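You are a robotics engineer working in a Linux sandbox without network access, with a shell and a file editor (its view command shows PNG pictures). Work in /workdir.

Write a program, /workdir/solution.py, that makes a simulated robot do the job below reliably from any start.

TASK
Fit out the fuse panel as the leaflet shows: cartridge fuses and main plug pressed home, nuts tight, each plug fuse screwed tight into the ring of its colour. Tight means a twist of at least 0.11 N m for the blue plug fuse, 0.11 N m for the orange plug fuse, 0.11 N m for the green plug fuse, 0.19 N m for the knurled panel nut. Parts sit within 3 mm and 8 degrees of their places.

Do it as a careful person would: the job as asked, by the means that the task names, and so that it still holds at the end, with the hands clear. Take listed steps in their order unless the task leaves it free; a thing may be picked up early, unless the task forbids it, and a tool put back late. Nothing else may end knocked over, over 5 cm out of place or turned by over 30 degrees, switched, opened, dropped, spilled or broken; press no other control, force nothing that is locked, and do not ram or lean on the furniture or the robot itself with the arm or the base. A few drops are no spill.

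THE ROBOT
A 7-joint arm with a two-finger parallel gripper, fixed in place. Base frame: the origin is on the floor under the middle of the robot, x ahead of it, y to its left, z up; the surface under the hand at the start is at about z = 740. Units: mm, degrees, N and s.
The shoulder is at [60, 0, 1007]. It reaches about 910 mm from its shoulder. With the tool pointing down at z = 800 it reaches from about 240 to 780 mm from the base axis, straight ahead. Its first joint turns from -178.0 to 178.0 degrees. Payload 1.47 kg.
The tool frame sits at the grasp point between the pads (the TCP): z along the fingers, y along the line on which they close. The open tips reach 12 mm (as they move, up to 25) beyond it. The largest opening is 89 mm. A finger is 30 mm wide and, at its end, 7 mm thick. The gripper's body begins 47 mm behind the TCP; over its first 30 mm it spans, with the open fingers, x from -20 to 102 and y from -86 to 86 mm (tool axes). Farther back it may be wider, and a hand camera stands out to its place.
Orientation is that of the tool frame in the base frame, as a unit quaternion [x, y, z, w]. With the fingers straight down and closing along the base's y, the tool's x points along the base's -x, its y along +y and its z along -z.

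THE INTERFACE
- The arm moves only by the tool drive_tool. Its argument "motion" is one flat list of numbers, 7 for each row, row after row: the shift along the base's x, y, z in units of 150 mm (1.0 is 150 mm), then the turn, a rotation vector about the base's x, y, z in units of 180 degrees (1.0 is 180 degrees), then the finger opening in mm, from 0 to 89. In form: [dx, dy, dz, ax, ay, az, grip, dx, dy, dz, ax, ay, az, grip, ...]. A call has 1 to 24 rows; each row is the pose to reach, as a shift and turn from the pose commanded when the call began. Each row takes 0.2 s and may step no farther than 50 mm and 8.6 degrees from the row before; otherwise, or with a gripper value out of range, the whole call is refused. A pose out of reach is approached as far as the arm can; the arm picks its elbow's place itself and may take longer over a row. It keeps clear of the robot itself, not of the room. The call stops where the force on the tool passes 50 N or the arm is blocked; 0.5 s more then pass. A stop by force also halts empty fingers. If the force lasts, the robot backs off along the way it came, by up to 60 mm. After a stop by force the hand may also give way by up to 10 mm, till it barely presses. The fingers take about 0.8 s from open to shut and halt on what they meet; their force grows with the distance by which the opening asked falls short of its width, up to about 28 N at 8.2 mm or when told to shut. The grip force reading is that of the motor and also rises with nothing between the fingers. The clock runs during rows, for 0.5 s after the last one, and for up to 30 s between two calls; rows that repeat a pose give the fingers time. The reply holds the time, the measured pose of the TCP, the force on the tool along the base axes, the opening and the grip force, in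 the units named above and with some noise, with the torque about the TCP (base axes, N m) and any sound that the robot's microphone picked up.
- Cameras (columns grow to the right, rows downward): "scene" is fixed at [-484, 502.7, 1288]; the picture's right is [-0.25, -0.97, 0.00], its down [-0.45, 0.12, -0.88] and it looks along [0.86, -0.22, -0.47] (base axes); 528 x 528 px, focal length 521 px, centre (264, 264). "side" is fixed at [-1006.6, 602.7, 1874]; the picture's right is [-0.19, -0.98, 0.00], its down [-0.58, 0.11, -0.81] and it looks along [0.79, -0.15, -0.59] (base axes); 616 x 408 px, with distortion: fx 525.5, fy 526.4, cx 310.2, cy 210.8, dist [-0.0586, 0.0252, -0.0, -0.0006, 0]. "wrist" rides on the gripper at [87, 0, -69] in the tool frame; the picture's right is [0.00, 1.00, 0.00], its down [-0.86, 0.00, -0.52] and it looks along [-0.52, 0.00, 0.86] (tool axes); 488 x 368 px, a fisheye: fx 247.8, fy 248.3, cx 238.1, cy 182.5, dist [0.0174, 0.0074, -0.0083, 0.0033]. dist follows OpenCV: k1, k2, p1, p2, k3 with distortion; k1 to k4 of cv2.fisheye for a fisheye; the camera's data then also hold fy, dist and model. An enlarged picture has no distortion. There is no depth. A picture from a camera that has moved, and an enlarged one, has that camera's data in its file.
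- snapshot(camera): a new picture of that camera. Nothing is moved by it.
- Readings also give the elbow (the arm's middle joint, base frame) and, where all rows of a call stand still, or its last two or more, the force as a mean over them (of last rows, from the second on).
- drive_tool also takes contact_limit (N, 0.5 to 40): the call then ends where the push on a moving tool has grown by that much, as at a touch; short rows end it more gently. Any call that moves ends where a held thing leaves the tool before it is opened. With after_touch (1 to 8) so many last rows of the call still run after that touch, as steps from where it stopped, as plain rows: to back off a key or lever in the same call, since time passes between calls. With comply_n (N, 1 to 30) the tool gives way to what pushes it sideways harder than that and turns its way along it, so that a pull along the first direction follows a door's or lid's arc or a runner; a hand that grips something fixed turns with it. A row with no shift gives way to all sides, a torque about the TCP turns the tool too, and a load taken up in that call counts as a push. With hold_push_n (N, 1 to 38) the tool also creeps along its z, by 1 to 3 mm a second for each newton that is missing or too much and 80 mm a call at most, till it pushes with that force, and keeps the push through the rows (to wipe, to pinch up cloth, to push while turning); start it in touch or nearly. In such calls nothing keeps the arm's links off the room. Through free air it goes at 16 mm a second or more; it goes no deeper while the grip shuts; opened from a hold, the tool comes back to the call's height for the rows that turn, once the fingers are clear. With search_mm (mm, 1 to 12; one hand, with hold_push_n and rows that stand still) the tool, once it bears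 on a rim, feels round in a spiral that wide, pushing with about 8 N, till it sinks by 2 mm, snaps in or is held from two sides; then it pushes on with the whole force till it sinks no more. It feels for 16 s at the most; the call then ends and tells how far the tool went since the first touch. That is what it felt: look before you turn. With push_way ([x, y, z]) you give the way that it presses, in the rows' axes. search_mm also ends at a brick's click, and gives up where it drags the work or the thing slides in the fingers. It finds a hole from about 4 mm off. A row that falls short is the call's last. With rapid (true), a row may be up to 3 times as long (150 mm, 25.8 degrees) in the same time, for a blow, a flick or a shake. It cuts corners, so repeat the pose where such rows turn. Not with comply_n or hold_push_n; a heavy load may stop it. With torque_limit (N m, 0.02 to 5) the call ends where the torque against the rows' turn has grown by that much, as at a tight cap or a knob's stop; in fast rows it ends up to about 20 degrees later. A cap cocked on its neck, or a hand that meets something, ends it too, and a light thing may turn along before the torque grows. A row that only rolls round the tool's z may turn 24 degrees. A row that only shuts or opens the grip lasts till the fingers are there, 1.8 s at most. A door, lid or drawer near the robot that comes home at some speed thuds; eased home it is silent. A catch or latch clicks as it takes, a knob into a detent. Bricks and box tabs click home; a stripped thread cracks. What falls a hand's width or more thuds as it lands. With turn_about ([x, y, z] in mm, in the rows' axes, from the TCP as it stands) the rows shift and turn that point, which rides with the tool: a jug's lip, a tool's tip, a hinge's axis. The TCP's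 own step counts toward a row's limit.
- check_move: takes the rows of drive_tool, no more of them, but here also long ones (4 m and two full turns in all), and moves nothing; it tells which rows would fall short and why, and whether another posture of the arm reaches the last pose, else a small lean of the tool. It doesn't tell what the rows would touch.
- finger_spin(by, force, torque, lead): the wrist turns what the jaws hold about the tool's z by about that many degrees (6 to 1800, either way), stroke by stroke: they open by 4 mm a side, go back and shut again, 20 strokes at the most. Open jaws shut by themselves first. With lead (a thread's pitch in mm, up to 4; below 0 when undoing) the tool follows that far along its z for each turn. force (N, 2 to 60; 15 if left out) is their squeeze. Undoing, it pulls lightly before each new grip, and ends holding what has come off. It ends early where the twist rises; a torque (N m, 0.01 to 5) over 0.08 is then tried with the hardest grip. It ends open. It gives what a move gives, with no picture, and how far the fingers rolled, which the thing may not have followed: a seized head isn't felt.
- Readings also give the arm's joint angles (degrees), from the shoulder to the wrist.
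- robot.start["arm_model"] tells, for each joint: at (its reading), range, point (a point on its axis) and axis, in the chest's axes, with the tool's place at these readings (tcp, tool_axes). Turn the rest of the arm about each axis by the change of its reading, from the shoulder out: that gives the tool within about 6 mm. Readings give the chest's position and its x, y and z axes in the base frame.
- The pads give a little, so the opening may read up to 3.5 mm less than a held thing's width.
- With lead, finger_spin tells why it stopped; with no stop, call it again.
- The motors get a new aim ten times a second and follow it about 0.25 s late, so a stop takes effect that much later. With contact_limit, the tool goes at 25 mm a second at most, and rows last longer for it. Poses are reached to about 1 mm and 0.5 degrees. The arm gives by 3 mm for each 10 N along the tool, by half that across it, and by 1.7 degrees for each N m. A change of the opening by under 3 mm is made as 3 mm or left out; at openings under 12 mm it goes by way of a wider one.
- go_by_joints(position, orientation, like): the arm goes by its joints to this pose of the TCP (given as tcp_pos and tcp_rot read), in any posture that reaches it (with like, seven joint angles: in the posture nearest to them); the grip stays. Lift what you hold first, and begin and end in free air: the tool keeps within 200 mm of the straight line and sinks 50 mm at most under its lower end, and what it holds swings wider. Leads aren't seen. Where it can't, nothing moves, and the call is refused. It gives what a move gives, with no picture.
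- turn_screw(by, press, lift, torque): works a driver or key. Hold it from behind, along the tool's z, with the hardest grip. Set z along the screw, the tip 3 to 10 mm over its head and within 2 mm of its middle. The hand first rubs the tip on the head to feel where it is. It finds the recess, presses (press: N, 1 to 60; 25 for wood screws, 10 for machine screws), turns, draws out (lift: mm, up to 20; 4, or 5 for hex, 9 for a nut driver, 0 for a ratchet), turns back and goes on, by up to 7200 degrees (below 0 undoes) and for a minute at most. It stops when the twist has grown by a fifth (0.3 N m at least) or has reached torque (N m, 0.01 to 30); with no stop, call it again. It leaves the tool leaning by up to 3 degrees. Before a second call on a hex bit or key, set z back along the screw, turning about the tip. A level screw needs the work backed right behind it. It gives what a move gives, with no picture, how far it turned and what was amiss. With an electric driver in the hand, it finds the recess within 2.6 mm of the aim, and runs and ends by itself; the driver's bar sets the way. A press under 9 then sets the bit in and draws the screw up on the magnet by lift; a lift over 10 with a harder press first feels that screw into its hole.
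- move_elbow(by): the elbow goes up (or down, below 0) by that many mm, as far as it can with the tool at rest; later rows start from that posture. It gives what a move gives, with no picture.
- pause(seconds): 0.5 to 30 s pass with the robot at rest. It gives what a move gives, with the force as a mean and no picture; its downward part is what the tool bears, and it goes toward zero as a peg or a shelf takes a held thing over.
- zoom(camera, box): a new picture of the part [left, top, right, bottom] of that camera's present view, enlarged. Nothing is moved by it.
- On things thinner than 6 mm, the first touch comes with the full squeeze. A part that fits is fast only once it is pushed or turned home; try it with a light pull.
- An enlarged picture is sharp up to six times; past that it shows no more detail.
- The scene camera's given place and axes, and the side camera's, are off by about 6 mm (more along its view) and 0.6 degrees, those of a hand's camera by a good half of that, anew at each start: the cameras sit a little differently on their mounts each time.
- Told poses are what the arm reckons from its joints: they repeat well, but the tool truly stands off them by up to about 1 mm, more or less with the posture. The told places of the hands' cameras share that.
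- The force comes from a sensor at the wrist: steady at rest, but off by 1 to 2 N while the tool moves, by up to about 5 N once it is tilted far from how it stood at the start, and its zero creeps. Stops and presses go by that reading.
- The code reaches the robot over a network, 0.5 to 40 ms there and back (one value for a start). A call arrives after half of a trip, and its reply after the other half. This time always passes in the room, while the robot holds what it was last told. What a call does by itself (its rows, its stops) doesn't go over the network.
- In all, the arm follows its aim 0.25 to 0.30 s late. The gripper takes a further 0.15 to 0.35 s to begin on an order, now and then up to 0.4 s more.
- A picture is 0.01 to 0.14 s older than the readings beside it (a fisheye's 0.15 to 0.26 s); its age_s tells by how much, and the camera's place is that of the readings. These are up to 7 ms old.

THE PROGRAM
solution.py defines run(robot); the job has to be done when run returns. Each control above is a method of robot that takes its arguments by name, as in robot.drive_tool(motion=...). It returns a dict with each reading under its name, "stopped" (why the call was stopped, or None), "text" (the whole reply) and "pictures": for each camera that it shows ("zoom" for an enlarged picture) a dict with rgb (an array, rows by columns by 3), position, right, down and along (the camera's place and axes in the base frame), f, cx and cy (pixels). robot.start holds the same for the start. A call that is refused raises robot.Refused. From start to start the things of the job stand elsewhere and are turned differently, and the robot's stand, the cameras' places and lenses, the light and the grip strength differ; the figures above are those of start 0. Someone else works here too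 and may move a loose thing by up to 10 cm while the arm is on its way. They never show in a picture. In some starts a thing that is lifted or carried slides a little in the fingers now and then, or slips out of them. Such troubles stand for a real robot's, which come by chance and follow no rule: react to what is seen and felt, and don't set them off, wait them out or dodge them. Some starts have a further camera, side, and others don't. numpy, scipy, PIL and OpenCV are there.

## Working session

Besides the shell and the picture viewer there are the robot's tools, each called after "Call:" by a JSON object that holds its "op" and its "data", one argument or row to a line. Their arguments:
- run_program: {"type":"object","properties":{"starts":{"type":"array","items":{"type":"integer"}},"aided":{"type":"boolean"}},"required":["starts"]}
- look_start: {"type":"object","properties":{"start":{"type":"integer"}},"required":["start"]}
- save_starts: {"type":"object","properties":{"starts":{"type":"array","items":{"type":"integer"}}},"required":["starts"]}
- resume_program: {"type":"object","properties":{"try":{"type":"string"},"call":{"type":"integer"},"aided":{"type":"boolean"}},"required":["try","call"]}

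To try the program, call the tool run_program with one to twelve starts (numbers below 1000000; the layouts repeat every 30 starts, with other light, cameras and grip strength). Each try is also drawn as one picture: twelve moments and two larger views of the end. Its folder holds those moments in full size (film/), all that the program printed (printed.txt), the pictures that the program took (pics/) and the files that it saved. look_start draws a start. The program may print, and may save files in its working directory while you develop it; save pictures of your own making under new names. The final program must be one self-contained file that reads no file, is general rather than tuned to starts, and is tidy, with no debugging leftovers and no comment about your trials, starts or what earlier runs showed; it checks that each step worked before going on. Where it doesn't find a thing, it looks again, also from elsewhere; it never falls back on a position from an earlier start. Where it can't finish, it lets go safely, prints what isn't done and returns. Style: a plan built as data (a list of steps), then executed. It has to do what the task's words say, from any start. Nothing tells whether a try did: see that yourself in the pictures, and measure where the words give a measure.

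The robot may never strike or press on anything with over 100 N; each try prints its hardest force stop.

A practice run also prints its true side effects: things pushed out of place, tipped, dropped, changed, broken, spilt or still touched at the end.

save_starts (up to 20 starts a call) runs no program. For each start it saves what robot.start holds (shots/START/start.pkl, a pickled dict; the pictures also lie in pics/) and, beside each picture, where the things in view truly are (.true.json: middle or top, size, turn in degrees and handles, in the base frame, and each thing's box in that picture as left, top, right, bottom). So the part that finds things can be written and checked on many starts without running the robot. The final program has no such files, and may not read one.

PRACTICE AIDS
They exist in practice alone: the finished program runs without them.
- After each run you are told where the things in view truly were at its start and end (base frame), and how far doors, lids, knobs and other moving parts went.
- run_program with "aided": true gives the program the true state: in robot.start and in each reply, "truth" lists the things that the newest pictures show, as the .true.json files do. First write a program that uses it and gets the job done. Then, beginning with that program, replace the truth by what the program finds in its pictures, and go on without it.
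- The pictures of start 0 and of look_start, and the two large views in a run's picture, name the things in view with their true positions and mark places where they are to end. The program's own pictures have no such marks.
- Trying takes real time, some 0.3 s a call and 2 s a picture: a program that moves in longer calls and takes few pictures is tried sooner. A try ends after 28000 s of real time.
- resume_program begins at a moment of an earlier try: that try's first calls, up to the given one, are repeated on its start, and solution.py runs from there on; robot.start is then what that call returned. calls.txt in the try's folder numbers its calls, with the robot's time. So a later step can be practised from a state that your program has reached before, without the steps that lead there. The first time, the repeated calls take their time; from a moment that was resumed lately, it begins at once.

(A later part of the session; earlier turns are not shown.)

Call:
{"op": "run_program", "data": {
  "starts": [110,111,112,113,114,115,116,117,118,119]
}}

```text
start 110: the program ran to its end; ended at 1060 s after 662 calls; force stops 0; side effects: none; picture: runs/051_start110/film.png
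truly, at the start (base frame, mm): panel cover middle [347.0, 79.0, 751.0], turned -92.0 degrees; cartridge fuse middle [426.0, 323.0, 761.0], turned -87.0 degrees; cartridge fuse middle [473.0, 325.0, 761.0], turned -87.0 degrees; knurled panel nut middle [289.0, 289.0, 747.0], turned -107.0 degrees; knurled panel nut middle [447.0, 496.0, 747.0], turned -85.0 degrees; blue plug fuse middle [291.0, -216.0, 758.0], turned -157.0 degrees; orange plug fuse middle [616.0, -297.0, 758.0], turned -67.0 degrees; green plug fuse middle [561.0, -210.0, 758.0], turned 58.0 degrees; blue plug fuse middle [560.0, -132.0, 758.0], turned 54.0 degrees; main plug middle [643.0, 331.0, 758.0], turned 25.0 degrees; fuse parts board middle [455.0, 324.0, 752.0], turned -87.0 degrees; green mailer right inner wall middle [408.0, 603.0, 741.0], turned to -0.0 degrees (shut 90.0, open 0.0); projector bulb carton middle [580.0, 540.0, 749.0], turned -86.0 degrees; green mailer right wall top middle [408.0, 638.0, 741.0], turned to -0.0 degrees (shut 90.0, open 0.0); green mailer right outer wall middle [408.0, 674.0, 741.0], turned to -0.0 degrees (shut 90.0, open 0.0); green mailer right front ear middle [325.0, 688.0, 741.0], turned to -0.0 degrees (shut 90.0, open 0.0)
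truly, at the end (base frame, mm): panel cover middle [524.0, 71.0, 785.0], turned -91.0 degrees; cartridge fuse middle [499.0, 168.0, 763.0], turned 90.0 degrees; cartridge fuse middle [551.0, 168.0, 763.0], turned -90.0 degrees; knurled panel nut middle [525.0, 207.0, 784.0], turned 33.0 degrees; knurled panel nut middle [523.0, -67.0, 784.0], turned -124.0 degrees; blue plug fuse middle [556.0, 35.0, 775.0], turned 116.0 degrees; orange plug fuse middle [556.0, -20.0, 775.0], turned 177.0 degrees; green plug fuse middle [492.0, 36.0, 775.0], turned 44.0 degrees; blue plug fuse middle [492.0, -19.0, 775.0], turned 14.0 degrees; main plug middle [525.0, 115.0, 785.0], turned 90.0 degrees; fuse panel middle [524.0, 70.0, 763.0], turned -90.0 degrees; fuse parts board middle [456.0, 324.0, 752.0], turned -87.0 degrees; drilled fuse block middle [450.0, -180.0, 751.0], turned -90.0 degrees; fuse panel leaflet middle [768.0, 43.0, 873.0], turned -91.0 degrees
truly, parts that move: green mailer right inner wall turns from 90 (shut) to 0 (open) degrees: -0 at the start, -0 to -0 on the way, -0 at the end; green mailer right wall top turns from 90 (shut) to 0 (open) degrees: -0 at the start, -0 to -0 on the way, -0 at the end; green mailer right outer wall turns from 90 (shut) to 0 (open) degrees: -0 at the start, -0 to -0 on the way, -0 at the end; green mailer right front ear turns from 90 (shut) to 0 (open) degrees: -0 at the start, -0 to -0 on the way, -0 at the end; green mailer right back ear turns from 90 (shut) to 0 (open) degrees: 0 at the start, 0 to 0 on the way, 0 at the end; green mailer right lid wing turns from 90 (shut) to 0 (open) degrees: 0 at the start, 0 to 0 on the way, 0 at the end
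done: cartridge fuse 1
done: cartridge fuse 2
done: cover
done: nut 1
done: nut 2
done: plug fuse 1
done: plug fuse 2
done: plug fuse 3
done: plug fuse 4
done: main plug

start 111: the program ran to its end; ended at 1023 s after 645 calls; force stops 0; side effects: none; picture: runs/051_start111/film.png
truly, at the start (base frame, mm): panel cover middle [339.0, 301.0, 751.0], turned -44.0 degrees; cartridge fuse middle [213.0, 524.0, 761.0], turned -45.0 degrees; cartridge fuse middle [247.0, 558.0, 761.0], turned -45.0 degrees; knurled panel nut middle [267.0, 688.0, 747.0], turned 48.0 degrees; knurled panel nut middle [254.0, 465.0, 752.0], turned 48.0 degrees; blue plug fuse middle [664.0, 101.0, 758.0], turned -87.0 degrees; orange plug fuse middle [515.0, 76.0, 758.0], turned -70.0 degrees; green plug fuse middle [452.0, 110.0, 758.0], turned 142.0 degrees; blue plug fuse middle [684.0, 273.0, 758.0], turned -84.0 degrees; main plug middle [107.0, 467.0, 762.0], turned -17.0 degrees; fuse panel middle [463.0, 421.0, 763.0], turned -45.0 degrees; drilled fuse block middle [587.0, 191.0, 751.0], turned -45.0 degrees; fuse panel leaflet middle [625.0, 561.0, 873.0], turned -40.0 degrees; fuse parts board middle [233.0, 544.0, 752.0], turned -45.0 degrees
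truly, at the end (base frame, mm): panel cover middle [462.0, 421.0, 785.0], turned -45.0 degrees; cartridge fuse middle [412.0, 508.0, 763.0], turned -45.0 degrees; cartridge fuse middle [376.0, 470.0, 763.0], turned 135.0 degrees; knurled panel nut middle [366.0, 517.0, 784.0], turned 115.0 degrees; knurled panel nut middle [559.0, 323.0, 784.0], turned -129.0 degrees; blue plug fuse middle [510.0, 418.0, 775.0], turned 172.0 degrees; orange plug fuse middle [549.0, 379.0, 775.0], turned -79.0 degrees; green plug fuse middle [464.0, 373.0, 775.0], turned 131.0 degrees; blue plug fuse middle [503.0, 334.0, 775.0], turned -94.0 degrees; main plug middle [431.0, 452.0, 785.0], turned -45.0 degrees; fuse panel middle [462.0, 420.0, 763.0], turned -45.0 degrees; fuse parts board middle [233.0, 544.0, 752.0], turned -45.0 degrees; drilled fuse block middle [587.0, 191.0, 751.0], turned -45.0 degrees; fuse panel leaflet middle [625.0, 561.0, 873.0], turned -40.0 degrees
truly, parts that move: green mailer right inner wall turns from 90 (shut) to 0 (open) degrees: -0 at the start, -0 to -0 on the way, -0 at the end; green mailer right wall top turns from 90 (shut) to 0 (open) degrees: -0 at the start, -0 to -0 on the way, -0 at the end; green mailer right outer wall turns from 90 (shut) to 0 (open) degrees: -0 at the start, -0 to -0 on the way, -0 at the end; green mailer right front ear turns from 90 (shut) to 0 (open) degrees: -0 at the start, -0 to -0 on the way, -0 at the end
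done: cartridge fuse 1
done: cartridge fuse 2
done: cover
done: nut 1
done: nut 2
done: plug fuse 1
done: plug fuse 2
done: plug fuse 3
done: plug fuse 4
done: main plug

start 112: the program ran to its end; ended at 983 s after 634 calls; force stops 0; side effects: none; picture: runs/051_start112/film.png
truly, at the start (base frame, mm): panel cover middle [376.0, 186.0, 751.0], turned -43.0 degrees; cartridge fuse middle [279.0, 480.0, 761.0], turned -32.0 degrees; cartridge fuse middle [304.0, 520.0, 761.0], turned -32.0 degrees; knurled panel nut middle [360.0, 504.0, 755.0], turned -73.0 degrees; knurled panel nut middle [197.0, 432.0, 755.0], turned 39.0 degrees; blue plug fuse middle [583.0, -31.0, 758.0], turned 58.0 degrees; orange plug fuse middle [520.0, 4.0, 758.0], turned 69.0 degrees; green plug fuse middle [752.0, 55.0, 758.0], turned -137.0 degrees; blue plug fuse middle [704.0, 183.0, 758.0], turned 80.0 degrees; main plug middle [169.0, 313.0, 762.0], turned -156.0 degrees; fuse parts board middle [294.0, 504.0, 752.0], turned -32.0 degrees; fuse panel middle [499.0, 315.0, 763.0], turned -45.0 degrees
truly, at the end (base frame, mm): panel cover middle [497.0, 315.0, 785.0], turned -45.0 degrees; cartridge fuse middle [412.0, 364.0, 763.0], turned 135.0 degrees; cartridge fuse middle [448.0, 402.0, 763.0], turned -45.0 degrees; knurled panel nut middle [594.0, 217.0, 784.0], turned -78.0 degrees; knurled panel nut middle [401.0, 411.0, 784.0], turned 146.0 degrees; blue plug fuse middle [545.0, 312.0, 775.0], turned -58.0 degrees; orange plug fuse middle [584.0, 273.0, 775.0], turned 74.0 degrees; green plug fuse middle [500.0, 267.0, 775.0], turned 47.0 degrees; blue plug fuse middle [538.0, 228.0, 775.0], turned -83.0 degrees; main plug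 middle [466.0, 346.0, 785.0], turned 135.0 degrees; fuse panel middle [498.0, 314.0, 763.0], turned -45.0 degrees; fuse parts board middle [294.0, 504.0, 752.0], turned -32.0 degrees; drilled fuse block middle [622.0, 85.0, 751.0], turned -45.0 degrees; fuse panel leaflet middle [729.0, 396.0, 873.0], turned -53.0 degrees
truly, parts that move: green mailer right inner wall turns from 90 (shut) to 0 (open) degrees: -0 at the start, -0 to -0 on the way, -0 at the end; green mailer right wall top turns from 90 (shut) to 0 (open) degrees: -0 at the start, -0 to -0 on the way, -0 at the end; green mailer right outer wall turns from 90 (shut) to 0 (open) degrees: -0 at the start, -0 to -0 on the way, -0 at the end; green mailer right front ear turns from 90 (shut) to 0 (open) degrees: -0 at the start, -0 to -0 on the way, -0 at the end; green mailer right back ear turns from 90 (shut) to 0 (open) degrees: 0 at the start, 0 to 0 on the way, 0 at the end
done: cartridge fuse 1
done: cartridge fuse 2
done: cover
nut 1: the nut is no longer where it was
done: nut 1
done: nut 2
done: plug fuse 1
done: plug fuse 2
done: plug fuse 3
done: plug fuse 4
done: main plug

start 113: the program ran to its end; ended at 1045 s after 659 calls; force stops 0; side effects: none; picture: runs/051_start113/film.png
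truly, at the start (base frame, mm): panel cover middle [337.0, 235.0, 751.0], turned -40.0 degrees; cartridge fuse middle [206.0, 482.0, 761.0], turned -39.0 degrees; cartridge fuse middle [236.0, 519.0, 761.0], turned -39.0 degrees; knurled panel nut middle [84.0, 526.0, 747.0], turned -70.0 degrees; knurled panel nut middle [113.0, 374.0, 747.0], turned 60.0 degrees; blue plug fuse middle [453.0, 61.0, 758.0], turned 9.0 degrees; orange plug fuse middle [524.0, 28.0, 758.0], turned -146.0 degrees; green plug fuse middle [681.0, 233.0, 758.0], turned 92.0 degrees; blue plug fuse middle [722.0, 128.0, 758.0], turned 119.0 degrees; main plug middle [175.0, 612.0, 761.0], turned -103.0 degrees; drilled fuse block middle [587.0, 120.0, 751.0], turned -45.0 degrees; fuse panel middle [463.0, 350.0, 763.0], turned -45.0 degrees
truly, at the end (base frame, mm): panel cover middle [463.0, 349.0, 785.0], turned -45.0 degrees; cartridge fuse middle [377.0, 399.0, 763.0], turned 135.0 degrees; cartridge fuse middle [413.0, 437.0, 763.0], turned -45.0 degrees; knurled panel nut middle [560.0, 252.0, 784.0], turned -2.0 degrees; knurled panel nut middle [366.0, 447.0, 784.0], turned -173.0 degrees; blue plug fuse middle [504.0, 263.0, 775.0], turned 0.0 degrees; orange plug fuse middle [549.0, 308.0, 775.0], turned -178.0 degrees; green plug fuse middle [465.0, 302.0, 775.0], turned -55.0 degrees; blue plug fuse middle [511.0, 347.0, 775.0], turned -29.0 degrees; main plug middle [432.0, 382.0, 785.0], turned 135.0 degrees; fuse panel middle [463.0, 349.0, 763.0], turned -45.0 degrees; fuse parts board middle [225.0, 505.0, 752.0], turned -39.0 degrees; drilled fuse block middle [587.0, 120.0, 751.0], turned -45.0 degrees; fuse panel leaflet middle [587.0, 553.0, 873.0], turned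 -58.0 degrees
truly, parts that move: green mailer right inner wall turns from 90 (shut) to 0 (open) degrees: -0 at the start, -0 to -0 on the way, -0 at the end; green mailer right wall top turns from 90 (shut) to 0 (open) degrees: -0 at the start, -0 to -0 on the way, -0 at the end; green mailer right outer wall turns from 90 (shut) to 0 (open) degrees: -0 at the start, -0 to -0 on the way, -0 at the end; green mailer right front ear turns from 90 (shut) to 0 (open) degrees: -0 at the start, -0 to -0 on the way, -0 at the end; green mailer right back ear turns from 90 (shut) to 0 (open) degrees: 0 at the start, 0 to 0 on the way, 0 at the end
done: cartridge fuse 1
done: cartridge fuse 2
done: cover
done: nut 1
done: nut 2
done: plug fuse 1
plug fuse 2: the arm did not get there (stopped in row 8: the held thing left the tool; the commanded pose is now the measured one)
done: plug fuse 2
done: plug fuse 3
done: plug fuse 4
done: main plug

start 114: the program ran to its end; ended at 1120 s after 693 calls; force stops 0; side effects: none; picture: runs/051_start114/film.png
truly, at the start (base frame, mm): panel cover middle [302.0, 344.0, 751.0], turned -39.0 degrees; cartridge fuse middle [180.0, 574.0, 761.0], turned -47.0 degrees; cartridge fuse middle [215.0, 606.0, 761.0], turned -47.0 degrees; knurled panel nut middle [322.0, 603.0, 752.0], turned -144.0 degrees; knurled panel nut middle [383.0, 661.0, 747.0], turned 18.0 degrees; blue plug fuse middle [642.0, 175.0, 758.0], turned -157.0 degrees; orange plug fuse middle [452.0, 192.0, 758.0], turned 47.0 degrees; green plug fuse middle [614.0, 335.0, 758.0], turned -155.0 degrees; blue plug fuse middle [499.0, 92.0, 758.0], turned 84.0 degrees; main plug middle [270.0, 743.0, 762.0], turned -101.0 degrees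; fuse panel middle [428.0, 456.0, 763.0], turned -45.0 degrees; fuse parts board middle [201.0, 593.0, 752.0], turned -47.0 degrees; drilled fuse block middle [552.0, 226.0, 751.0], turned -45.0 degrees
truly, at the end (base frame, mm): panel cover middle [427.0, 457.0, 785.0], turned -45.0 degrees; cartridge fuse middle [340.0, 506.0, 763.0], turned 135.0 degrees; cartridge fuse middle [377.0, 543.0, 763.0], turned -45.0 degrees; knurled panel nut middle [525.0, 359.0, 784.0], turned 110.0 degrees; knurled panel nut middle [330.0, 553.0, 784.0], turned 85.0 degrees; blue plug fuse middle [469.0, 370.0, 775.0], turned 60.0 degrees; orange plug fuse middle [514.0, 415.0, 775.0], turned 50.0 degrees; green plug fuse middle [430.0, 409.0, 775.0], turned -166.0 degrees; blue plug fuse middle [475.0, 454.0, 775.0], turned -34.0 degrees; main plug middle [396.0, 488.0, 785.0], turned -45.0 degrees; fuse panel middle [428.0, 456.0, 763.0], turned -45.0 degrees; fuse parts board middle [202.0, 594.0, 752.0], turned -47.0 degrees; drilled fuse block middle [552.0, 226.0, 751.0], turned -45.0 degrees; fuse panel leaflet middle [646.0, 534.0, 873.0], turned -44.0 degrees
truly, parts that move: green mailer right inner wall turns from 90 (shut) to 0 (open) degrees: -0 at the start, -0 to -0 on the way, -0 at the end; green mailer right wall top turns from 90 (shut) to 0 (open) degrees: -0 at the start, -0 to -0 on the way, -0 at the end; green mailer right outer wall turns from 90 (shut) to 0 (open) degrees: -0 at the start, -0 to -0 on the way, -0 at the end; green mailer right front ear turns from 90 (shut) to 0 (open) degrees: -0 at the start, -0 to -0 on the way, -0 at the end
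done: cartridge fuse 1
done: cartridge fuse 2
done: cover
done: nut 1
done: nut 2
done: plug fuse 1
done: plug fuse 2
done: plug fuse 3
done: plug fuse 4
done: main plug

start 115: the program ran to its end; ended at 1001 s after 645 calls; force stops 0; side effects: none; picture: runs/051_start115/film.png
truly, at the start (base frame, mm): panel cover middle [345.0, 314.0, 751.0], turned -44.0 degrees; cartridge fuse middle [218.0, 533.0, 761.0], turned -45.0 degrees; cartridge fuse middle [251.0, 567.0, 761.0], turned -45.0 degrees; knurled panel nut middle [350.0, 720.0, 747.0], turned 20.0 degrees; knurled panel nut middle [149.0, 415.0, 747.0], turned -126.0 degrees; blue plug fuse middle [652.0, 289.0, 758.0], turned 89.0 degrees; orange plug fuse middle [776.0, 240.0, 758.0], turned 106.0 degrees; green plug fuse middle [597.0, 15.0, 758.0], turned 156.0 degrees; blue plug fuse middle [491.0, 73.0, 755.0], turned 116.0 degrees; main plug middle [70.0, 546.0, 762.0], turned -170.0 degrees; drilled fuse block middle [560.0, 163.0, 751.0], turned -56.0 degrees
truly, at the end (base frame, mm): panel cover middle [463.0, 421.0, 785.0], turned -45.0 degrees; cartridge fuse middle [413.0, 508.0, 763.0], turned -45.0 degrees; cartridge fuse middle [377.0, 471.0, 763.0], turned 135.0 degrees; knurled panel nut middle [560.0, 323.0, 784.0], turned 177.0 degrees; knurled panel nut middle [366.0, 518.0, 784.0], turned 3.0 degrees; blue plug fuse middle [510.0, 418.0, 775.0], turned -76.0 degrees; orange plug fuse middle [549.0, 379.0, 775.0], turned 35.0 degrees; green plug fuse middle [465.0, 373.0, 775.0], turned -4.0 degrees; blue plug fuse middle [504.0, 334.0, 775.0], turned 35.0 degrees; main plug middle [432.0, 453.0, 785.0], turned 135.0 degrees; fuse panel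 middle [463.0, 420.0, 763.0], turned -45.0 degrees; fuse parts board middle [239.0, 555.0, 752.0], turned -45.0 degrees; drilled fuse block middle [560.0, 163.0, 751.0], turned -56.0 degrees; fuse panel leaflet middle [625.0, 566.0, 873.0], turned -43.0 degrees
truly, parts that move: green mailer right inner wall turns from 90 (shut) to 0 (open) degrees: -0 at the start, -0 to -0 on the way, -0 at the end; green mailer right wall top turns from 90 (shut) to 0 (open) degrees: -0 at the start, -0 to -0 on the way, -0 at the end; green mailer right outer wall turns from 90 (shut) to 0 (open) degrees: -0 at the start, -0 to -0 on the way, -0 at the end; green mailer right front ear turns from 90 (shut) to 0 (open) degrees: -0 at the start, -0 to -0 on the way, -0 at the end; green mailer right lid wing turns from 90 (shut) to 0 (open) degrees: 0 at the start, 0 to 0 on the way, 0 at the end; green mailer right back ear turns from 90 (shut) to 0 (open) degrees: 0 at the start, 0 to 0 on the way, 0 at the end
done: cartridge fuse 1
done: cartridge fuse 2
done: cover
done: nut 1
done: nut 2
done: plug fuse 1
done: plug fuse 2
done: plug fuse 3
done: plug fuse 4
done: main plug

start 116: the program ran to its end; ended at 1249 s after 779 calls; force stops 0; side effects: none; picture: runs/051_start116/film.png
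truly, at the start (base frame, mm): panel cover middle [365.0, 367.0, 751.0], turned -44.0 degrees; cartridge fuse middle [216.0, 601.0, 761.0], turned -47.0 degrees; cartridge fuse middle [251.0, 634.0, 761.0], turned -47.0 degrees; knurled panel nut middle [367.0, 645.0, 752.0], turned 39.0 degrees; knurled panel nut middle [337.0, 782.0, 747.0], turned -135.0 degrees; blue plug fuse middle [707.0, 239.0, 758.0], turned 10.0 degrees; orange plug fuse middle [655.0, 355.0, 758.0], turned 169.0 degrees; green plug fuse middle [583.0, 126.0, 758.0], turned 134.0 degrees; blue plug fuse middle [564.0, 67.0, 758.0], turned -22.0 degrees; main plug middle [111.0, 651.0, 762.0], turned -129.0 degrees; fuse parts board middle [237.0, 621.0, 752.0], turned -47.0 degrees
truly, at the end (base frame, mm): panel cover middle [463.0, 492.0, 785.0], turned -45.0 degrees; cartridge fuse middle [413.0, 579.0, 763.0], turned -45.0 degrees; cartridge fuse middle [376.0, 542.0, 763.0], turned 135.0 degrees; knurled panel nut middle [560.0, 395.0, 784.0], turned 99.0 degrees; knurled panel nut middle [366.0, 588.0, 784.0], turned -113.0 degrees; blue plug fuse middle [511.0, 489.0, 775.0], turned -119.0 degrees; orange plug fuse middle [550.0, 450.0, 775.0], turned 171.0 degrees; green plug fuse middle [465.0, 444.0, 775.0], turned 88.0 degrees; blue plug fuse middle [504.0, 405.0, 775.0], turned 178.0 degrees; main plug middle [432.0, 523.0, 785.0], turned 135.0 degrees; fuse panel middle [463.0, 491.0, 763.0], turned -45.0 degrees; fuse parts board middle [237.0, 621.0, 752.0], turned -47.0 degrees; drilled fuse block middle [587.0, 262.0, 751.0], turned -45.0 degrees; fuse panel leaflet middle [662.0, 623.0, 873.0], turned -59.0 degrees
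truly, parts that move: green mailer right inner wall turns from 90 (shut) to 0 (open) degrees: -0 at the start, -0 to -0 on the way, -0 at the end; green mailer right wall top turns from 90 (shut) to 0 (open) degrees: -0 at the start, -0 to -0 on the way, -0 at the end; green mailer right outer wall turns from 90 (shut) to 0 (open) degrees: -0 at the start, -0 to -0 on the way, -0 at the end; green mailer right front ear turns from 90 (shut) to 0 (open) degrees: -0 at the start, -0 to -0 on the way, -0 at the end; green mailer right back ear turns from 90 (shut) to 0 (open) degrees: 0 at the start, 0 to 0 on the way, 0 at the end; green mailer right lid wing turns from 90 (shut) to 0 (open) degrees: 0 at the start, 0 to 0 on the way, 0 at the end; green mailer tuck flap turns from 90 (shut) to 0 (open) degrees: -0 at the start, -0 to -0 on the way, -0 at the end
cartridge fuse 1: the cartridge fuse did not come up well
done: cartridge fuse 1
done: cartridge fuse 2
cover: the fingers did not close on the part
done: cover
done: nut 1
done: nut 2
done: plug fuse 1
done: plug fuse 2
plug fuse 3: the arm did not get there (stopped in row 4: the held thing left the tool; the commanded pose is now the measured one)
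done: plug fuse 3
done: plug fuse 4
done: main plug

start 117: the program ran to its end; ended at 1066 s after 668 calls; force stops 0; side effects: none; picture: runs/051_start117/film.png
truly, at the start (base frame, mm): panel cover middle [458.0, 249.0, 751.0], turned -39.0 degrees; cartridge fuse middle [329.0, 498.0, 761.0], turned -43.0 degrees; cartridge fuse middle [361.0, 533.0, 761.0], turned -43.0 degrees; knurled panel nut middle [232.0, 405.0, 747.0], turned 42.0 degrees; knurled panel nut middle [295.0, 659.0, 747.0], turned -20.0 degrees; blue plug fuse middle [725.0, 28.0, 758.0], turned 35.0 degrees; orange plug fuse middle [768.0, 91.0, 758.0], turned 92.0 degrees; green plug fuse middle [678.0, -17.0, 758.0], turned 155.0 degrees; blue plug fuse middle [745.0, 271.0, 758.0], turned -56.0 degrees; main plug middle [340.0, 649.0, 758.0], turned -53.0 degrees; fuse panel middle [569.0, 385.0, 763.0], turned -45.0 degrees; fuse parts board middle [349.0, 519.0, 752.0], turned -43.0 degrees; drilled fuse block middle [693.0, 156.0, 751.0], turned -45.0 degrees
truly, at the end (base frame, mm): panel cover middle [569.0, 385.0, 785.0], turned -45.0 degrees; cartridge fuse middle [482.0, 435.0, 763.0], turned 135.0 degrees; cartridge fuse middle [519.0, 472.0, 763.0], turned -45.0 degrees; knurled panel nut middle [472.0, 482.0, 784.0], turned 123.0 degrees; knurled panel nut middle [665.0, 288.0, 784.0], turned 138.0 degrees; blue plug fuse middle [616.0, 383.0, 775.0], turned -85.0 degrees; orange plug fuse middle [655.0, 344.0, 775.0], turned -69.0 degrees; green plug fuse middle [571.0, 337.0, 775.0], turned -8.0 degrees; blue plug fuse middle [609.0, 298.0, 775.0], turned -68.0 degrees; main plug middle [537.0, 417.0, 785.0], turned 135.0 degrees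; fuse panel middle [569.0, 385.0, 763.0], turned -45.0 degrees; fuse parts board middle [349.0, 519.0, 752.0], turned -43.0 degrees; drilled fuse block middle [693.0, 156.0, 751.0], turned -45.0 degrees; fuse panel leaflet middle [741.0, 564.0, 873.0], turned -52.0 degrees
truly, parts that move: green mailer right inner wall turns from 90 (shut) to 0 (open) degrees: -0 at the start, -0 to -0 on the way, -0 at the end; green mailer right wall top turns from 90 (shut) to 0 (open) degrees: -0 at the start, -0 to -0 on the way, -0 at the end; green mailer right outer wall turns from 90 (shut) to 0 (open) degrees: -0 at the start, -0 to -0 on the way, -0 at the end; green mailer right front ear turns from 90 (shut) to 0 (open) degrees: -0 at the start, -0 to -0 on the way, -0 at the end; green mailer right back ear turns from 90 (shut) to 0 (open) degrees: 0 at the start, 0 to 0 on the way, 0 at the end; green mailer right lid wing turns from 90 (shut) to 0 (open) degrees: 0 at the start, 0 to 0 on the way, 0 at the end
done: cartridge fuse 1
done: cartridge fuse 2
done: cover
done: nut 1
done: nut 2
done: plug fuse 1
done: plug fuse 2
done: plug fuse 3
done: plug fuse 4
done: main plug

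start 118: the program ran to its end; ended at 991 s after 613 calls; force stops 0; side effects: none; picture: runs/051_start118/film.png
truly, at the start (base frame, mm): panel cover middle [301.0, 350.0, 751.0], turned -47.0 degrees; cartridge fuse middle [177.0, 553.0, 761.0], turned -46.0 degrees; cartridge fuse middle [211.0, 586.0, 761.0], turned -46.0 degrees; knurled panel nut middle [48.0, 607.0, 747.0], turned 126.0 degrees; knurled panel nut middle [417.0, 751.0, 747.0], turned 36.0 degrees; blue plug fuse middle [444.0, 170.0, 758.0], turned -46.0 degrees; orange plug fuse middle [476.0, 103.0, 758.0], turned 84.0 degrees; green plug fuse middle [703.0, 239.0, 758.0], turned 51.0 degrees; blue plug fuse middle [659.0, 304.0, 758.0], turned 113.0 degrees; main plug middle [176.0, 696.0, 762.0], turned 28.0 degrees; fuse panel middle [428.0, 456.0, 763.0], turned -45.0 degrees; drilled fuse block middle [552.0, 226.0, 751.0], turned -45.0 degrees; fuse panel leaflet middle [636.0, 562.0, 873.0], turned -49.0 degrees; fuse parts board middle [198.0, 573.0, 752.0], turned -46.0 degrees
truly, at the end (base frame, mm): panel cover middle [427.0, 456.0, 785.0], turned -46.0 degrees; cartridge fuse middle [340.0, 506.0, 763.0], turned 135.0 degrees; cartridge fuse middle [377.0, 543.0, 763.0], turned -45.0 degrees; knurled panel nut middle [331.0, 553.0, 784.0], turned -122.0 degrees; knurled panel nut middle [524.0, 359.0, 784.0], turned 72.0 degrees; blue plug fuse middle [468.0, 369.0, 775.0], turned -28.0 degrees; orange plug fuse middle [514.0, 414.0, 775.0], turned 88.0 degrees; green plug fuse middle [429.0, 408.0, 775.0], turned -96.0 degrees; blue plug fuse middle [475.0, 454.0, 775.0], turned 133.0 degrees; main plug middle [396.0, 488.0, 785.0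], turned -45.0 degrees; fuse panel middle [427.0, 456.0, 763.0], turned -45.0 degrees; fuse parts board middle [198.0, 573.0, 752.0], turned -46.0 degrees; drilled fuse block middle [552.0, 226.0, 751.0], turned -45.0 degrees; fuse panel leaflet middle [636.0, 562.0, 873.0], turned -49.0 degrees
truly, parts that move: green mailer right inner wall turns from 90 (shut) to 0 (open) degrees: -0 at the start, -0 to -0 on the way, -0 at the end; green mailer right wall top turns from 90 (shut) to 0 (open) degrees: -0 at the start, -0 to -0 on the way, -0 at the end; green mailer right outer wall turns from 90 (shut) to 0 (open) degrees: -0 at the start, -0 to -0 on the way, -0 at the end; green mailer right front ear turns from 90 (shut) to 0 (open) degrees: -0 at the start, -0 to -0 on the way, -0 at the end; green mailer right lid wing turns from 90 (shut) to 0 (open) degrees: 0 at the start, 0 to 0 on the way, 0 at the end; green mailer right back ear turns from 90 (shut) to 0 (open) degrees: 0 at the start, 0 to 0 on the way, 0 at the end
done: cartridge fuse 1
done: cartridge fuse 2
done: cover
done: nut 1
done: nut 2
done: plug fuse 1
done: plug fuse 2
done: plug fuse 3
done: plug fuse 4
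done: main plug

start 119: the program ran to its end; ended at 970 s after 617 calls; force stops 0; side effects: none; picture: runs/051_start119/film.png
truly, at the start (base frame, mm): panel cover middle [453.0, -12.0, 751.0], turned -89.0 degrees; cartridge fuse middle [536.0, 215.0, 761.0], turned -90.0 degrees; cartridge fuse middle [584.0, 215.0, 761.0], turned -90.0 degrees; knurled panel nut middle [705.0, 274.0, 747.0], turned 47.0 degrees; knurled panel nut middle [404.0, 254.0, 747.0], turned -37.0 degrees; blue plug fuse middle [558.0, -351.0, 758.0], turned 4.0 degrees; orange plug fuse middle [503.0, -383.0, 758.0], turned 179.0 degrees; green plug fuse middle [430.0, -257.0, 758.0], turned -28.0 degrees; blue plug fuse middle [620.0, -390.0, 758.0], turned 164.0 degrees; main plug middle [506.0, 360.0, 762.0], turned 42.0 degrees; drilled fuse block middle [596.0, -278.0, 751.0], turned -92.0 degrees; fuse panel middle [625.0, -30.0, 763.0], turned -90.0 degrees
truly, at the end (base frame, mm): panel cover middle [625.0, -31.0, 785.0], turned -90.0 degrees; cartridge fuse middle [650.0, 68.0, 763.0], turned -90.0 degrees; cartridge fuse middle [598.0, 66.0, 763.0], turned 90.0 degrees; knurled panel nut middle [625.0, -167.0, 784.0], turned 132.0 degrees; knurled panel nut middle [624.0, 107.0, 784.0], turned 86.0 degrees; blue plug fuse middle [657.0, -65.0, 775.0], turned -96.0 degrees; orange plug fuse middle [657.0, -120.0, 775.0], turned 31.0 degrees; green plug fuse middle [593.0, -65.0, 775.0], turned -24.0 degrees; blue plug fuse middle [593.0, -120.0, 775.0], turned -1.0 degrees; main plug middle [625.0, 15.0, 785.0], turned -90.0 degrees; fuse panel middle [625.0, -30.0, 763.0], turned -90.0 degrees; fuse parts board middle [565.0, 215.0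, 752.0], turned -90.0 degrees; drilled fuse block middle [596.0, -278.0, 751.0], turned -92.0 degrees; fuse panel leaflet middle [841.0, -14.0, 873.0], turned -95.0 degrees
truly, parts that move: green mailer right inner wall turns from 90 (shut) to 0 (open) degrees: -0 at the start, -0 to -0 on the way, -0 at the end; green mailer right wall top turns from 90 (shut) to 0 (open) degrees: -0 at the start, -0 to -0 on the way, -0 at the end; green mailer right outer wall turns from 90 (shut) to 0 (open) degrees: -0 at the start, -0 to -0 on the way, -0 at the end; green mailer right front ear turns from 90 (shut) to 0 (open) degrees: -0 at the start, -0 to -0 on the way, -0 at the end; green mailer right lid wing turns from 90 (shut) to 0 (open) degrees: 0 at the start, 0 to 0 on the way, 0 at the end; green mailer right back ear turns from 90 (shut) to 0 (open) degrees: 0 at the start, 0 to 0 on the way, 0 at the end
done: cartridge fuse 1
done: cartridge fuse 2
done: cover
done: nut 1
done: nut 2
done: plug fuse 1
done: plug fuse 2
done: plug fuse 3
done: plug fuse 4
done: main plug
```

```bash
cd /workdir; cp -r src /tmp/src_051; python3 dev/stats.py 051 | cut -c1-220 | head -40; for s in 112 113 116; do echo "== $s"; grep -B7 -E ">> [a-z 0-9]+: the" runs/051_start$s/log.txt | cut -c1-170; done
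```

```text
051_start110 t 1055/1319 strokes 29 maxF 5.1 insp q [0.59 0.68 0.75]
  tw n1 n19 0.25 max0.30 | n2 n9 0.26 max0.27 | p1 n4 0.19 max0.20 | p2 n3 0.18 max0.19 | p3 n5 0.19 max0.22 | p4 n3 0.17 max0.18
  felt 5.4 | 7.0 | -0.2 | 6.9 | 6.7 | 5.3 | 5.4 | 5.0 | 5.3 | 9.1
  sits max [1.16 0.82 1.52]
051_start111 t 1018/1248 strokes 28 maxF 5.8 insp q [0.61 0.69 0.7 ]
  tw n1 n8 0.26 max0.33 | n2 n14 0.25 max0.30 | p1 n3 0.18 max0.20 | p2 n3 0.18 max0.20 | p3 n3 0.17 max0.18 | p4 n4 0.18 max0.19
  felt 6.0 | 5.5 | 3.0 | 6.8 | 6.3 | 5.8 | 6.2 | 5.5 | 4.6 | 9.5
  sits max [1.08 0.86 1.63]
051_start112 t 977/1191 strokes 29 maxF 6.2 insp q [0.14 0.61 0.66]
  tw n1 n18 0.25 max0.36 | n2 n7 0.26 max0.28 | p1 n3 0.20 max0.22 | p2 n3 0.17 max0.19 | p3 n3 0.18 max0.18 | p4 n3 0.18 max0.19
  felt 6.0 | 6.9 | -0.0 | 7.0 | 7.0 | 5.0 | 5.9 | 5.2 | 5.4 | 10.9
  sits max [0.76 0.81 1.15]
051_start113 t 1040/1283 strokes 30 maxF 4.6 insp q [0.   0.61 0.64]
  tw n1 n8 0.26 max0.29 | n2 n8 0.26 max0.30 | p1 n3 0.18 max0.19 | p2 n5 0.18 max0.20 | p3 n3 0.18 max0.19 | p4 n3 0.17 max0.18
  felt 5.2 | 6.4 | -0.3 | 6.4 | 6.7 | 5.3 | 5.9 | 5.3 | 14.7 6.2 | 9.8
  sits max [1.38 0.55 1.51]
051_start114 t 1114/1291 strokes 28 maxF 5.8 insp q [0.67 0.7  0.74]
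  tw n1 n10 0.26 max0.28 | n2 n15 0.27 max0.30 | p1 n4 0.18 max0.19 | p2 n3 0.19 max0.19 | p3 n3 0.18 max0.20 | p4 n4 0.17 max0.18
  felt 5.5 | 7.7 7.5 | -0.1 | 6.2 | 7.2 | 5.2 | 5.5 | 6.3 | 5.0 | 9.0
  sits max [0.76 1.14 1.22]
051_start115 t 995/1253 strokes 28 maxF 5.5 insp q [0.56 0.62 0.63]
  tw n1 n7 0.25 max0.28 | n2 n7 0.27 max0.29 | p1 n5 0.25 max0.41 | p2 n4 0.18 max0.20 | p3 n3 0.17 max0.19 | p4 n3 0.17 max0.19
  felt 5.5 | 5.2 | -0.3 | 7.7 | 7.1 | 6.0 | 5.6 | 5.3 | 12.9 6.3 | 10.0
  sits max [1.31 0.39 1.55]
051_start116 t 1243/1416 strokes 28 maxF 4.9 insp q [0.  0.  0.5]
  tw n1 n7 0.29 max0.32 | n2 n11 0.28 max0.34 | p1 n4 0.17 max0.19 | p2 n3 0.17 max0.18 | p3 n3 0.18 max0.19 | p4 n4 0.17 max0.18
  felt 5.6 | 5.2 | -0.5 | 8.8 | 7.2 | 5.4 | 5.5 | 5.8 | 6.4 | 10.3
  sits max [1.29 1.09 1.71]
051_start117 t 1061/1262 strokes 30 maxF 4.2 insp q [0.6  0.64 0.67]
  tw n1 n7 0.27 max0.34 | n2 n6 0.25 max0.27 | p1 n4 0.21 max0.31 | p2 n4 0.17 max0.19 | p3 n3 0.18 max0.20 | p4 n4 0.17 max0.18
  felt 6.8 | 6.3 | -0.2 | 7.0 | 6.6 | 14.1 5.5 | 5.8 | 5.6 | 4.3 | 10.2
  sits max [0.95 0.75 1.48]
051_start118 t 985/1212 strokes 27 maxF 5.7 insp q [0.67 0.7  0.74]
  tw n1 n7 0.26 max0.27 | n2 n8 0.26 max0.27 | p1 n3 0.18 max0.19 | p2 n3 0.17 max0.18 | p3 n3 0.18 max0.19 | p4 n3 0.18 max0.19
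  felt 5.5 | 5.3 | -0.3 | 7.5 | 8.1 | 5.3 | 5.4 | 5.8 | 5.4 | 9.8
  sits max [1.67 1.16 1.3 ]
051_start119 t 964/1197 strokes 28 maxF 4.5 insp q [0.54 0.68 0.69]
  tw n1 n20 0.25 max0.28 | n2 n7 0.26 max0.29 | p1 n3 0.18 max0.20 | p2 n4 0.18 max0.19 | p3 n4 0.18 max0.20 | p4 n5 0.18 max0.18
  felt 6.2 | 6.0 | 0.0 | 6.6 | 7.3 | 5.1 | 5.6 | 5.5 | 5.2 | 9.6
  sits max [0.84 1.45 1.29]
== 112
201/192 >> done: cover
201/192 ===== nut 1 0
204/195 examine nut 0.88 at [-296.5 -130.7   16. ] tilt 1.6
209/198 examine nut 0.88 at [-296.4 -130.6   15.8] tilt 3.7
209/199 grip cost -12.84 width 23.70 gap 16 pitch 0.00 posture [378.  32.  27.   0.  -0.]
212/202 hover 0.00 [ 4.18  5.71 -3.89]
212/203 outline 0.03 [-0.13 -0.02  0.  ]
212/203 >> nut 1: the nut is no longer where it was
== 113
636/851 ===== plug fuse 2 0
638/854 ring {'blue': np.float32(0.0), 'orange': np.float32(0.99534726), 'green': np.float32(0.0)}
641/857 examine orange plug fuse 0.97 at [ 271.  -182.7   19. ] tilt 0.1
644/861 examine orange plug fuse 0.94 at [ 271.  -183.2   18.4] tilt 0.1
644/861 grip cost -13.14 width 32.90 gap 16 pitch 0.00 posture [390.  35.  19.   0.  -0.]
648/866 hover 0.98 [-0.14 -0.26 -0.  ]
659/878       ! ['stopped in row 8: the held thing left the tool; the commanded pose is now the measured one']
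659/878 >> plug fuse 2: the arm did not get there (stopped in row 8: the held thing left the tool; the commanded pose is now the measured one)
== 116
44/73 carton 0.57 0.66 [-470.24   54.74    0.      0.      0.      3.62]
44/75 sightings [('cartr', 0.28, -252, -50), ('cartr', 0.28, -252, -98), ('main ', 0.32, -355, -132), ('blue ', 0.66, 365, -225), ('blue ', 0.54, 345, -8), ('orang', 0.49
54/82 examine cartridge fuse 0.98 at [-250.1  -49.8   20.1] tilt 89.8
58/85 examine cartridge fuse 0.87 at [-250.8  -49.9   20.6] tilt 90.0
58/86 grip cost 14.22 width 13.70 gap 16 pitch 90.00 posture [587.  56. -60.   0.   0.]
63/90 hover 0.98 [ 0.03 -0.14  0.  ]
72/95       ! ['stopped in row 3: the held thing left the tool; the commanded pose is now the measured one']
72/95 >> cartridge fuse 1: the cartridge fuse did not come up well
--
218/216 inspect 0.76 at [-97.4 -26.1  22.1] tilt 89.5
218/216   sits 0.71 0.04 0.24
218/216 >> done: cartridge fuse 2
218/216 ===== cover 0
224/221 examine cover 0.88 at [  19.1 -157.8   -0.2] tilt 0.3
224/221 grip cost 1.38 width 10.00 gap 16 pitch 0.00 posture [400.  32.   5.   0.  -0.]
228/224 hover 0.89 [ 0.01  0.23 -0.1 ]
235/230 >> cover: the fingers did not close on the part
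--
950/1128 ===== plug fuse 3 0
952/1130 ring {'blue': np.float32(0.0), 'orange': np.float32(0.0), 'green': np.float32(1.0)}
956/1133 examine green plug fuse 0.98 at [ 343.1 -173.1   18.7] tilt 0.3
960/1136 examine green plug fuse 0.90 at [ 343.6 -173.5   18. ] tilt 0.4
960/1136 grip cost 1.54 width 32.90 gap 16 pitch 0.00 posture [ 461.   41. -106.    0.    0.]
964/1139 hover 0.98 [-0.18 -0.09  0.  ]
975/1147       ! ['stopped in row 4: the held thing left the tool; the commanded pose is now the measured one']
975/1147 >> plug fuse 3: the arm did not get there (stopped in row 4: the held thing left the tool; the commanded pose is now the measured one)
```

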